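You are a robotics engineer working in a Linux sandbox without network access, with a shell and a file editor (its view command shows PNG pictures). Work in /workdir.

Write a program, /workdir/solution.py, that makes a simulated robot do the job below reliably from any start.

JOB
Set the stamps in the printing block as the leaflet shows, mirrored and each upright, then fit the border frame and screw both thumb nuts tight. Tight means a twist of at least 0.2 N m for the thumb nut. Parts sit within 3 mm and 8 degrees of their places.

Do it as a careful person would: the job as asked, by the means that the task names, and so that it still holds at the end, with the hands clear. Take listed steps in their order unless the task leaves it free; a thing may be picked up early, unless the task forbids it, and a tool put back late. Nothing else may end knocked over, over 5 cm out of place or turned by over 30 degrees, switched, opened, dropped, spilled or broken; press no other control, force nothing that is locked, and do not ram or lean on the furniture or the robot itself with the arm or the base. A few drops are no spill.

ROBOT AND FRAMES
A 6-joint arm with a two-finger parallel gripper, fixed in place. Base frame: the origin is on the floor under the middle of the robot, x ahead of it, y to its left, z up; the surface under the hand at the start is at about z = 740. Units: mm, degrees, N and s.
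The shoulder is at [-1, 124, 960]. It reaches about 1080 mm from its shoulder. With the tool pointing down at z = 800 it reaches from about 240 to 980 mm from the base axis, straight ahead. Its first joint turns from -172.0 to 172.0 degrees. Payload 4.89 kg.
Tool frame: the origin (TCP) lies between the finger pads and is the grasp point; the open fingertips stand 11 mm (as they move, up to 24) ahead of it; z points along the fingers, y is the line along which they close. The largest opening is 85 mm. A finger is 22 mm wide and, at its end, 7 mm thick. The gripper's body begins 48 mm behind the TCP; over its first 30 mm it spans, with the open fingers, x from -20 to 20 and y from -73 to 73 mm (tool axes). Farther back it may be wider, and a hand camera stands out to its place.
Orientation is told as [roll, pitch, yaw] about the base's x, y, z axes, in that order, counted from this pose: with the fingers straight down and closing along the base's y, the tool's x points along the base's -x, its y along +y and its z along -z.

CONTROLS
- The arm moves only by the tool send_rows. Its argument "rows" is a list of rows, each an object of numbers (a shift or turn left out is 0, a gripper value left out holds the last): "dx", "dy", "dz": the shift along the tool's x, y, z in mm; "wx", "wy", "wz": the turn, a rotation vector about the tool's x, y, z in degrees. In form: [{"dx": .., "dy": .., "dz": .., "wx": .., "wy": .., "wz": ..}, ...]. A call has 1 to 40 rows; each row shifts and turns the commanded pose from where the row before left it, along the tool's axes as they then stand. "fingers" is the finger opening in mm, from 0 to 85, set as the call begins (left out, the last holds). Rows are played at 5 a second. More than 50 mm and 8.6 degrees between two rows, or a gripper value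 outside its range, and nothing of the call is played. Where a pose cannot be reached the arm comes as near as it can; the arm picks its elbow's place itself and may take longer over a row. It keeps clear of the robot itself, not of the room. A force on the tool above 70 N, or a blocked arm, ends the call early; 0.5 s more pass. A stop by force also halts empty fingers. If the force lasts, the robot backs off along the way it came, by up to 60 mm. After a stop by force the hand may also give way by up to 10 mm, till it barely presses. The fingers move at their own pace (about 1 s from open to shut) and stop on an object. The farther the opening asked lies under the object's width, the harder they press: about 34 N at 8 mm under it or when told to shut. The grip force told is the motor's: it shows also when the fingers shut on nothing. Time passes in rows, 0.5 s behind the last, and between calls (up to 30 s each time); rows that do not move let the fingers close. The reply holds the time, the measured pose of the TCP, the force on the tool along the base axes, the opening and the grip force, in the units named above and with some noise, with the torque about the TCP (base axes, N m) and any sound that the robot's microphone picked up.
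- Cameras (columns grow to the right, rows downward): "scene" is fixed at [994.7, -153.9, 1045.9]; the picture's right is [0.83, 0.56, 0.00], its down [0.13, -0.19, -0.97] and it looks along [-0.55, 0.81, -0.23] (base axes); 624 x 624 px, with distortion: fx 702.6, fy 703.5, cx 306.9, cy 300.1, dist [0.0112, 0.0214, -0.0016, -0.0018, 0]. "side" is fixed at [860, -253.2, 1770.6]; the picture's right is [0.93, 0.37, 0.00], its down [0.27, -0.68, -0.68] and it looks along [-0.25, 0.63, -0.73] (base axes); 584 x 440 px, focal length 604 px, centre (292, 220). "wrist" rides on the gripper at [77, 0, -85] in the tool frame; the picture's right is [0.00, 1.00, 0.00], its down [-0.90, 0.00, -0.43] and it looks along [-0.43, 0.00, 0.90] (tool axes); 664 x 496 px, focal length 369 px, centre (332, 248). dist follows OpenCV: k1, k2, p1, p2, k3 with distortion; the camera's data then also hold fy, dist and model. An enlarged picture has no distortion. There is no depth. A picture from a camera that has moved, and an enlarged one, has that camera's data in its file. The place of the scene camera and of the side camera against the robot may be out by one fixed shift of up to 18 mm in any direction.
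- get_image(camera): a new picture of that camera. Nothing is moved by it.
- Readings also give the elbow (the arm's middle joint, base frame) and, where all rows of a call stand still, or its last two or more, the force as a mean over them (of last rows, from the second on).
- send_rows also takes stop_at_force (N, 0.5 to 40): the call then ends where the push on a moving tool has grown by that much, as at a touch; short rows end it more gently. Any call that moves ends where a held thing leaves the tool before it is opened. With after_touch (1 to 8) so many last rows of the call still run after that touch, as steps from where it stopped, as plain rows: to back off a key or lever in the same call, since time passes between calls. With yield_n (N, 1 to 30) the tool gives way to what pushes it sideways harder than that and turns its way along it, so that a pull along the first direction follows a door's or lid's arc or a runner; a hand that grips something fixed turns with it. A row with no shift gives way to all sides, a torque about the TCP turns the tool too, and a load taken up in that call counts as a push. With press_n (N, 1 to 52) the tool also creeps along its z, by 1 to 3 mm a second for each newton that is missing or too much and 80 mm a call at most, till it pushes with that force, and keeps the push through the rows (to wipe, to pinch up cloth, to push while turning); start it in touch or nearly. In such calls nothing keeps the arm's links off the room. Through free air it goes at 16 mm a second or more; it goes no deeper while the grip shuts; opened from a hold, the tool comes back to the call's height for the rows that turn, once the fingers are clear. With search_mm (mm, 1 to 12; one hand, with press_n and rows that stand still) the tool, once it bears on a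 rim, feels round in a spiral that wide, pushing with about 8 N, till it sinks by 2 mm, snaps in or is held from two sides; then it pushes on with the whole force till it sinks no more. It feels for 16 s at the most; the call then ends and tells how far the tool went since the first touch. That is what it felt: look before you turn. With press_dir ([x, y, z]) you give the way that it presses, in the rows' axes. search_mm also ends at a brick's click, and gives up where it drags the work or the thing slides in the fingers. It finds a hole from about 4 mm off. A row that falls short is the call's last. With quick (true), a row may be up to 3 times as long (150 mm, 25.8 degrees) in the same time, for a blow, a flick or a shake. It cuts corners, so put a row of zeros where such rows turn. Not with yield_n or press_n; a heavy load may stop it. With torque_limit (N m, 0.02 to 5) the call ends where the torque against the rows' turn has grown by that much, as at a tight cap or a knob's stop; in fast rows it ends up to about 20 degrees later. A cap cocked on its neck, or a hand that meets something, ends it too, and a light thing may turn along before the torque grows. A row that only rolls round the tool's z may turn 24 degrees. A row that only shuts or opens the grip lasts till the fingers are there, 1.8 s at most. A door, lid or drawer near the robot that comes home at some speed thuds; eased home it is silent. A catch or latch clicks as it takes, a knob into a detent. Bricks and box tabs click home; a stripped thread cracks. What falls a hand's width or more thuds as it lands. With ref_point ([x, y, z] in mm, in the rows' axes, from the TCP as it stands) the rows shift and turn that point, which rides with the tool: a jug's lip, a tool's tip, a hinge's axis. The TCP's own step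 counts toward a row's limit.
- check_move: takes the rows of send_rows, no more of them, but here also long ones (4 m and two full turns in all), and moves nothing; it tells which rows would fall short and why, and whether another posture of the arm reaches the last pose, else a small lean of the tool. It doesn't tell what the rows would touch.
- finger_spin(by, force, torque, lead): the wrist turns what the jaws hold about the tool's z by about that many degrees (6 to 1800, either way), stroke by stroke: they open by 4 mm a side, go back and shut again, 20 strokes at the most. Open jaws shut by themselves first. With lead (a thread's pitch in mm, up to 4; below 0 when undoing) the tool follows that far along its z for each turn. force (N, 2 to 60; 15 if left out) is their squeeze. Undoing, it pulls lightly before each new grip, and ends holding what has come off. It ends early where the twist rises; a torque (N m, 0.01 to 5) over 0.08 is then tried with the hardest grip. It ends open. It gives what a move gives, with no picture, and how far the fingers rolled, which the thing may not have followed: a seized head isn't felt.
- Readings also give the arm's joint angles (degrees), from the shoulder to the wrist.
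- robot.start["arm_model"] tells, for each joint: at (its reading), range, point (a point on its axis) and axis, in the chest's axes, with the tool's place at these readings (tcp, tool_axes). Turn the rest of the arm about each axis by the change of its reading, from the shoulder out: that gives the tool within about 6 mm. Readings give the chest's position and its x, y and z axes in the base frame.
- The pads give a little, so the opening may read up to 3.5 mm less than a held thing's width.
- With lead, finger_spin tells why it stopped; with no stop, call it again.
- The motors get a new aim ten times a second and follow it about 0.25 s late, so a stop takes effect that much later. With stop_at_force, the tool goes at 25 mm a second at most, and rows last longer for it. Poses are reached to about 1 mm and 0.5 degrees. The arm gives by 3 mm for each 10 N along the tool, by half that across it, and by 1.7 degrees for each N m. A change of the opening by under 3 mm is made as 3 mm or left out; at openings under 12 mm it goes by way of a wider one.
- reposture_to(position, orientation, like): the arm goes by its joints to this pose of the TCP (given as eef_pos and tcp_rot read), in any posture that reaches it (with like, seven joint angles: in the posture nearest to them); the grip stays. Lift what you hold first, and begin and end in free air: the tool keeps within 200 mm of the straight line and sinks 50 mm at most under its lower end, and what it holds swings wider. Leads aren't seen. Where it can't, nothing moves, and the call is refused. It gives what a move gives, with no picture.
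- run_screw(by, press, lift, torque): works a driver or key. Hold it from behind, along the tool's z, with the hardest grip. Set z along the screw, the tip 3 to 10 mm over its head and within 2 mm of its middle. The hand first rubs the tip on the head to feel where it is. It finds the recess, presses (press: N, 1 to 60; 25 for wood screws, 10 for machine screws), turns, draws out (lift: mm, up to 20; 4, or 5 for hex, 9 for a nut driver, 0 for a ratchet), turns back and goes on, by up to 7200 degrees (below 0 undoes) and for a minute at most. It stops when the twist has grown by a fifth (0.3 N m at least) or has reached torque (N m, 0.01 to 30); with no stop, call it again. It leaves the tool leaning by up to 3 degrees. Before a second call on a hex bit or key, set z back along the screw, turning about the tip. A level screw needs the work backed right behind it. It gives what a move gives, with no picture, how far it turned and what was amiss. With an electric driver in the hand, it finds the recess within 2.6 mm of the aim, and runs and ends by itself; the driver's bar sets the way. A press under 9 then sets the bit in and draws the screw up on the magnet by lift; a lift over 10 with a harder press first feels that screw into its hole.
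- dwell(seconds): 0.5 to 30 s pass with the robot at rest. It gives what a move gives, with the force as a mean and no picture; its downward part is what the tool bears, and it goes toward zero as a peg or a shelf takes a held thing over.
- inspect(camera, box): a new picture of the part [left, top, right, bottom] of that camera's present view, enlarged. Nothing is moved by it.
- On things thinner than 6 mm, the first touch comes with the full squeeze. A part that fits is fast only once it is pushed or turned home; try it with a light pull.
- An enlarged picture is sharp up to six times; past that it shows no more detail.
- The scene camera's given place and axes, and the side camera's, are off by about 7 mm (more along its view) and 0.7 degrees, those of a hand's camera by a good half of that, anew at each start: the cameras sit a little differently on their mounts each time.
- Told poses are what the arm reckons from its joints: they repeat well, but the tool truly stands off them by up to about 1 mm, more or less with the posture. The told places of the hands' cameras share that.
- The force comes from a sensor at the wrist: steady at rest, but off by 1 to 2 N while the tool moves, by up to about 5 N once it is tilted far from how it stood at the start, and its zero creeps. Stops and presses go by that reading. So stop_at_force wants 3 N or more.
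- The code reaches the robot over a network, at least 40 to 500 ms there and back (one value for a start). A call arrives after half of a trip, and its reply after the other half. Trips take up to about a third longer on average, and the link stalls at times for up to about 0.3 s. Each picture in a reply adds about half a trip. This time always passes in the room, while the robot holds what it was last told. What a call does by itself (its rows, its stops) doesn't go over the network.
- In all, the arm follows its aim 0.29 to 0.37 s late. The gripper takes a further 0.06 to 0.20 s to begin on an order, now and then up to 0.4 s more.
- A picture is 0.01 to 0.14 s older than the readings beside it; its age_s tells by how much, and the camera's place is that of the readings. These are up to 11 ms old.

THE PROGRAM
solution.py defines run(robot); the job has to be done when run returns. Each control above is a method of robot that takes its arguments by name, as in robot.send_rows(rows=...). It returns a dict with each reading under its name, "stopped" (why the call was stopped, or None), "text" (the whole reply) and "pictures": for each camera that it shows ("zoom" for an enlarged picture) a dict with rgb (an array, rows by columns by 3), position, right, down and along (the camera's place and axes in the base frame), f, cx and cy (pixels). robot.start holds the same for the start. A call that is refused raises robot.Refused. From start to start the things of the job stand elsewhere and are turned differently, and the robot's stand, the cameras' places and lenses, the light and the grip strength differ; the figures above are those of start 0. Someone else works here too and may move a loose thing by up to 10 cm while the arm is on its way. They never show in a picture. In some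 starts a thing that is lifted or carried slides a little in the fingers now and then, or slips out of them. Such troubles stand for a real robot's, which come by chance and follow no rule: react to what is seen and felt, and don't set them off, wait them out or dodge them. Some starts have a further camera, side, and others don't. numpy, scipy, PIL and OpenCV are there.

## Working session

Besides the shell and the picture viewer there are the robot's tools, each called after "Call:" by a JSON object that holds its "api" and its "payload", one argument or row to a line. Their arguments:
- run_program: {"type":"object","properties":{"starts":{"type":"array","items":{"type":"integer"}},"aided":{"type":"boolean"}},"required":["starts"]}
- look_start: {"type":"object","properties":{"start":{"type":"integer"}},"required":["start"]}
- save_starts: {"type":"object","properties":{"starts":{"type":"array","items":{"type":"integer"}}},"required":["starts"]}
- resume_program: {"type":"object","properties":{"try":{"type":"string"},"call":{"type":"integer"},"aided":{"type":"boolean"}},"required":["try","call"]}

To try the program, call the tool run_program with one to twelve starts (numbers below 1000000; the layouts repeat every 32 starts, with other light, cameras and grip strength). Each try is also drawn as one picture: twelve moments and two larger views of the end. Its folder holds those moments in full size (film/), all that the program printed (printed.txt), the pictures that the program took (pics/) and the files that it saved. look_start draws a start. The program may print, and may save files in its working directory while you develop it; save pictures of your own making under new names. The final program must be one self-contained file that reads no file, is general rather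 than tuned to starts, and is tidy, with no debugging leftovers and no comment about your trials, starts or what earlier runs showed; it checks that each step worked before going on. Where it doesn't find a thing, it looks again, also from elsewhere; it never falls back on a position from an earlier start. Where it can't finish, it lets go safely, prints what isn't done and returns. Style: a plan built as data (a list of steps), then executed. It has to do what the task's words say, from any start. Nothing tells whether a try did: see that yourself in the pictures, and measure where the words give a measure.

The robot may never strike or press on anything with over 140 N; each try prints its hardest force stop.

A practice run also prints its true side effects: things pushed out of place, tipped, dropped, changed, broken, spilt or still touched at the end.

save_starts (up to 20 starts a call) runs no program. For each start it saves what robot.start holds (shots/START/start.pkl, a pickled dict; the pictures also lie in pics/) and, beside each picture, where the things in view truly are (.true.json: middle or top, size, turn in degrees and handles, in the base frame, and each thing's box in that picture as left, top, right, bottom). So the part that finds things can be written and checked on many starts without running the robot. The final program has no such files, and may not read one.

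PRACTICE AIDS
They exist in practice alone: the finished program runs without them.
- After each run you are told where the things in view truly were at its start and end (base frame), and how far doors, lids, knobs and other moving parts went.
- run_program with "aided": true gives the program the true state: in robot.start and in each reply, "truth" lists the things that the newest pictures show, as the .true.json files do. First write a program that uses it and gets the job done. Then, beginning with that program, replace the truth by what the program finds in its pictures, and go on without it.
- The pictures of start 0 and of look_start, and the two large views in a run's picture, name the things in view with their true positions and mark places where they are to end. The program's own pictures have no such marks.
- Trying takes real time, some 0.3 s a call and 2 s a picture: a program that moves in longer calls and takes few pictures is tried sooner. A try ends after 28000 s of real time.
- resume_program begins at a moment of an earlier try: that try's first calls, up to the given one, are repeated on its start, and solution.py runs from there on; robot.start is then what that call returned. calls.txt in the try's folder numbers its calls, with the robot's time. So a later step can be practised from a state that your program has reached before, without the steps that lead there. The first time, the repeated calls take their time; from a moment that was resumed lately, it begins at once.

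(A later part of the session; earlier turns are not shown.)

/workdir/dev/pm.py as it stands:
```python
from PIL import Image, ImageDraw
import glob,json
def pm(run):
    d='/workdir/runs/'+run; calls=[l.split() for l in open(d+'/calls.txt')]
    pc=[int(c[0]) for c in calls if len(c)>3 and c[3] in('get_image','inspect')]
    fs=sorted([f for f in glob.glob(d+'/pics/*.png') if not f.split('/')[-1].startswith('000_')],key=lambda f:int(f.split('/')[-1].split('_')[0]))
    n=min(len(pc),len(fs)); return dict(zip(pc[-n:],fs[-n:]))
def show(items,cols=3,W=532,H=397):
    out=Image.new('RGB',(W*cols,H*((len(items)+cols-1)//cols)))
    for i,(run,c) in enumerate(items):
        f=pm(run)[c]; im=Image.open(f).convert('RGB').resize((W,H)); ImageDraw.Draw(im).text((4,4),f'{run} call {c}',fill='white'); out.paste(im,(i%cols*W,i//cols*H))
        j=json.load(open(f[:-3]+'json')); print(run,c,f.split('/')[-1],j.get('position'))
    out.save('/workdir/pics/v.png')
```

View /workdir/pics/v.png

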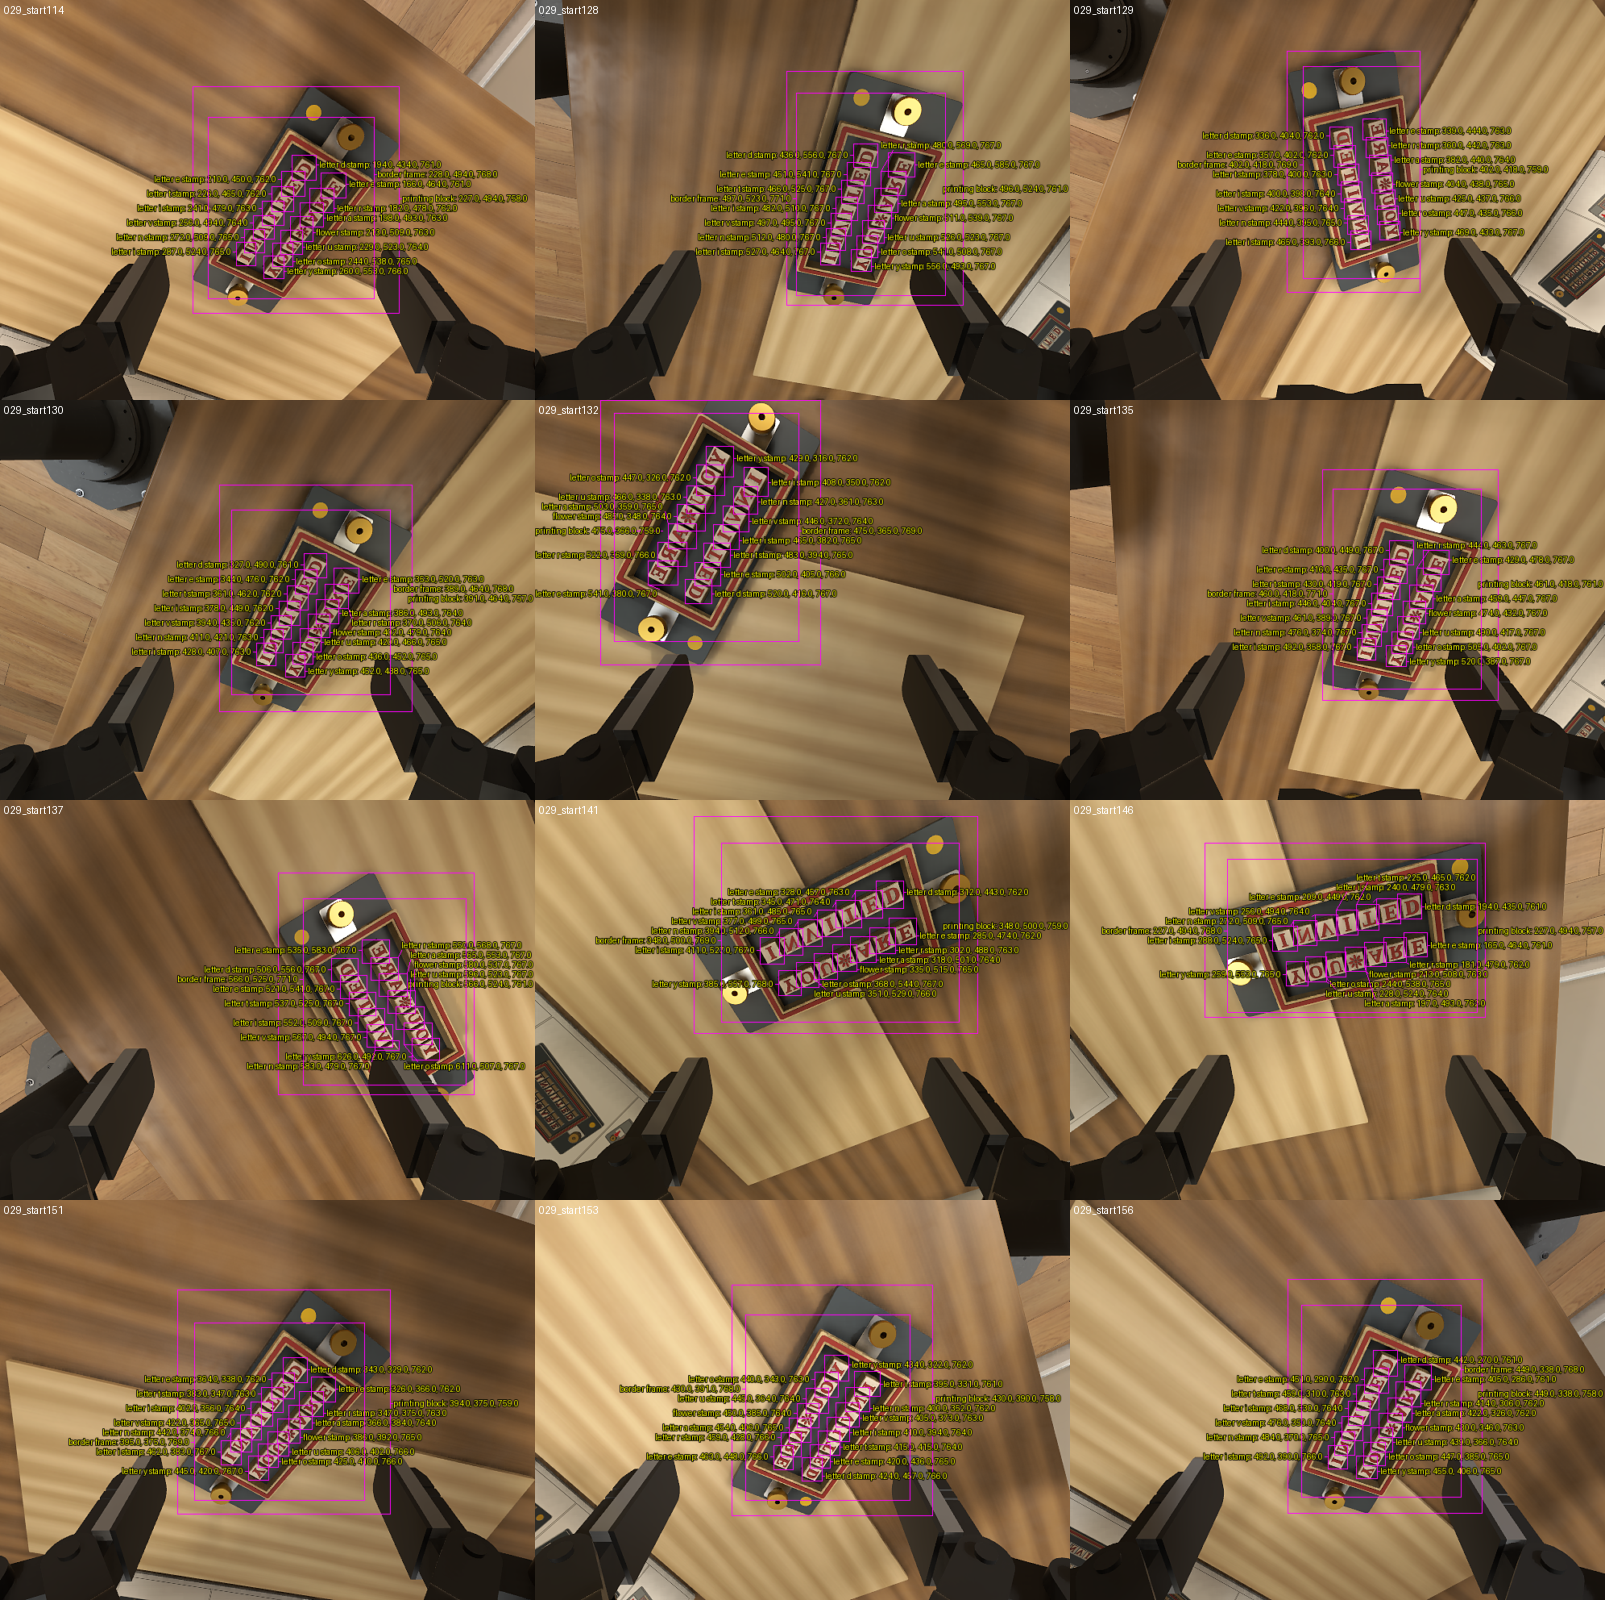

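View /workdir/pics/v1.png

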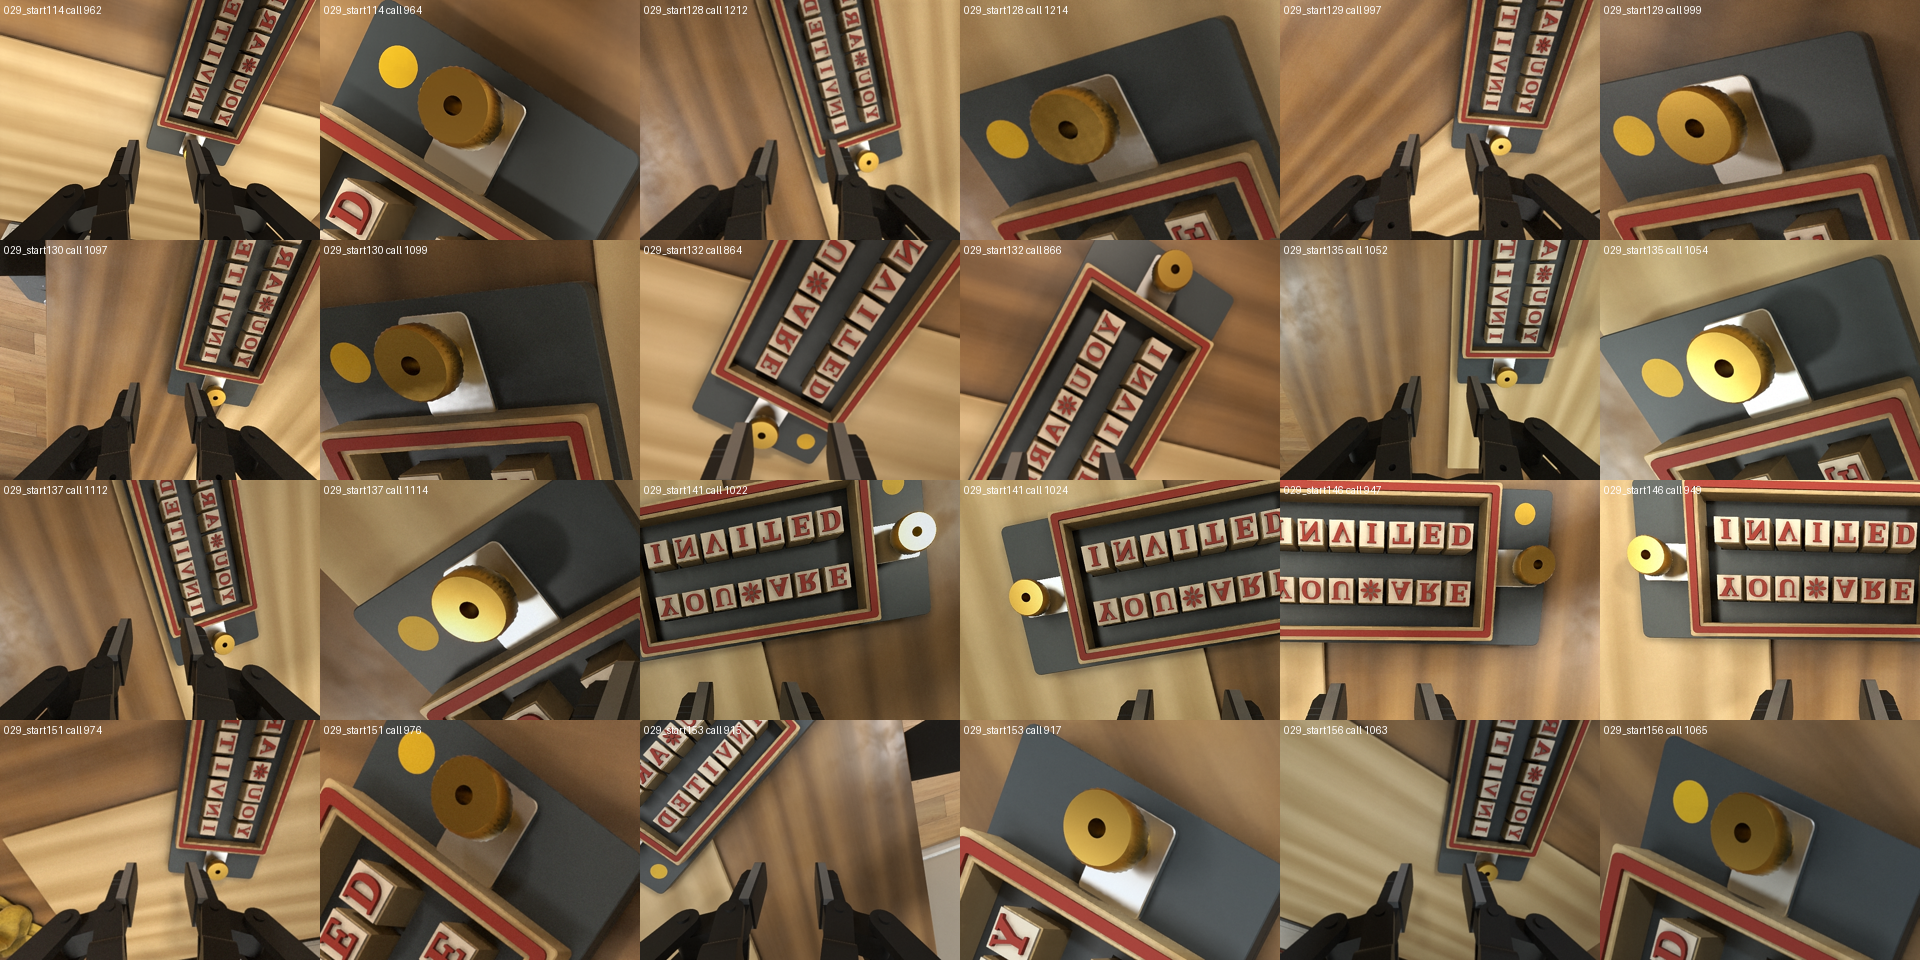

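```bash
cd /workdir/dev; python3 - <<'E'
from pm import *
M=pm('029_start135'); print([c for c in M if 630<c<840])
near=lambda c:min(M,key=lambda k:abs(k-c))
show([('029_start135',near(c)) for c in (639,643,658,660,662,710,714,768,791,794,806,808)],cols=4,W=400,H=300)
E
```

```text
[638, 639, 643, 653, 655, 657, 658, 660, 661, 663, 664, 666, 667, 669, 670, 672, 673, 675, 676, 678, 679, 681, 682, 684, 685, 687, 688, 690, 691, 693, 694, 696, 697, 699, 700, 702, 703, 705, 707, 709, 710, 712, 714, 716, 718, 719, 721, 722, 724, 725, 727, 728, 730, 731, 733, 734, 736, 737, 739, 740, 742, 743, 745, 746, 748, 749, 751, 752, 754, 755, 757, 758, 760, 761, 763, 765, 767, 768, 770, 772, 774, 776, 790, 791, 794, 801, 803, 805, 806, 808, 810, 812, 814, 826, 827, 832, 839]
029_start135 639 694_wrist.png [359.7, 446.9, 902.7]
029_start135 643 698_wrist.png [360.9, 446.9, 893.7]
029_start135 658 714_wrist.png [403.4, 362.5, 971.2]
029_start135 660 716_zoom.png [668.7, 60.0, 1068.5]
029_start135 661 717_zoom.png [668.7, 60.0, 1068.5]
029_start135 710 767_wrist.png [405.5, 361.8, 972.3]
029_start135 714 771_zoom.png [435.2, 388.0, 951.4]
029_start135 768 826_wrist.png [404.9, 361.2, 972.0]
029_start135 791 849_wrist.png [407.4, 544.1, 904.6]
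029_start135 794 852_wrist.png [407.3, 545.0, 891.1]
029_start135 806 865_wrist.png [405.1, 364.2, 972.5]
029_start135 808 867_zoom.png [260.1, 763.2, 921.8]
```

View /workdir/pics/v.png

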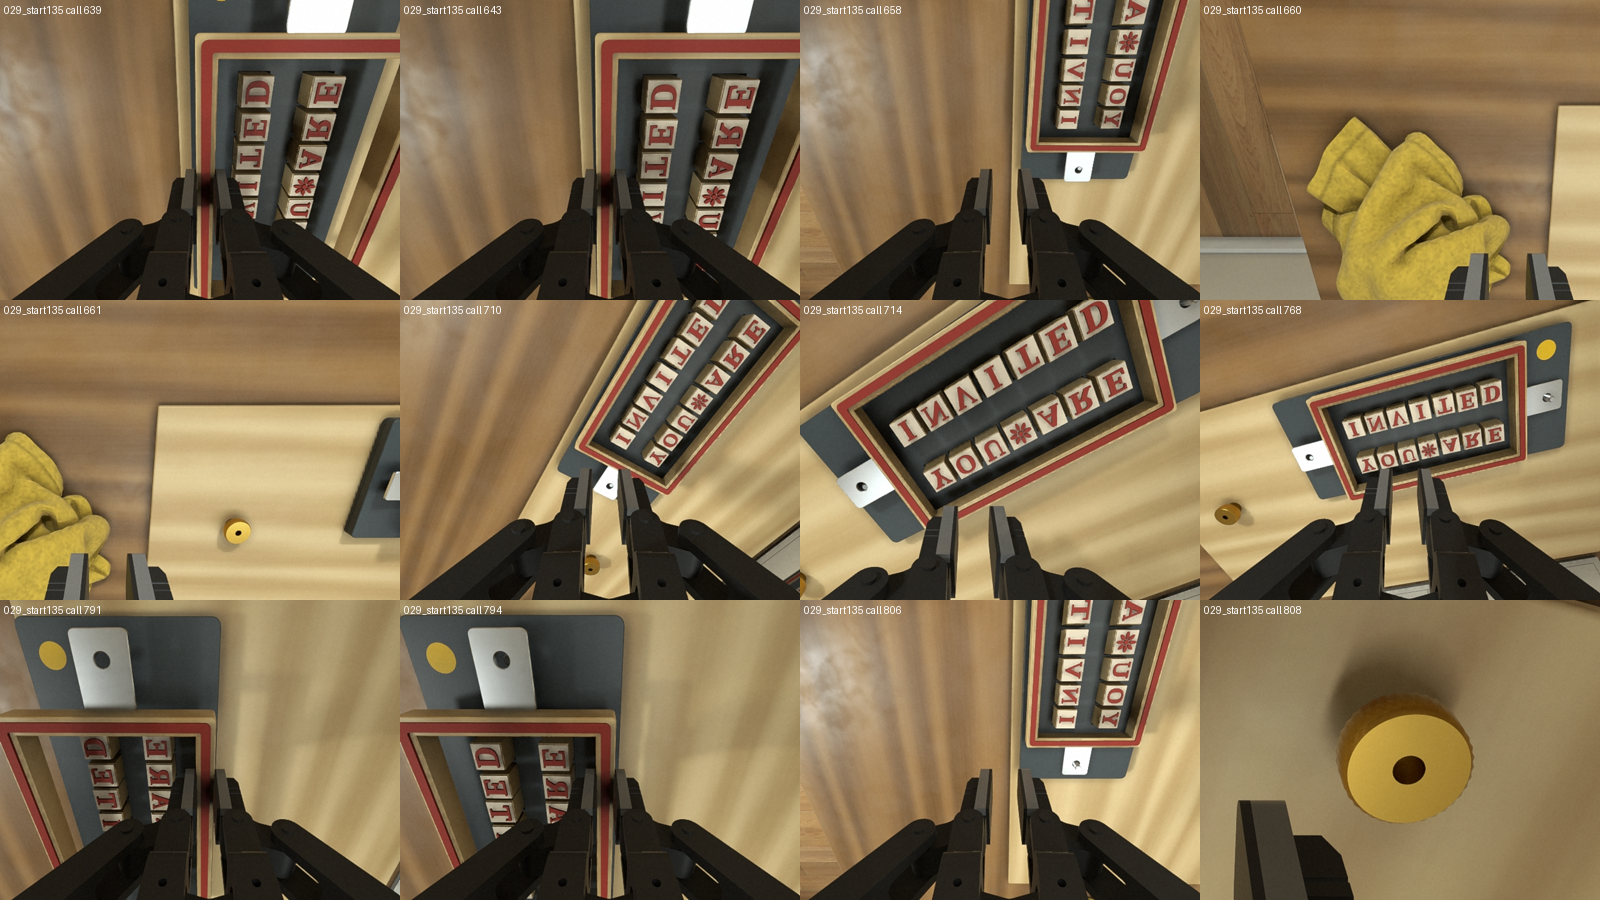

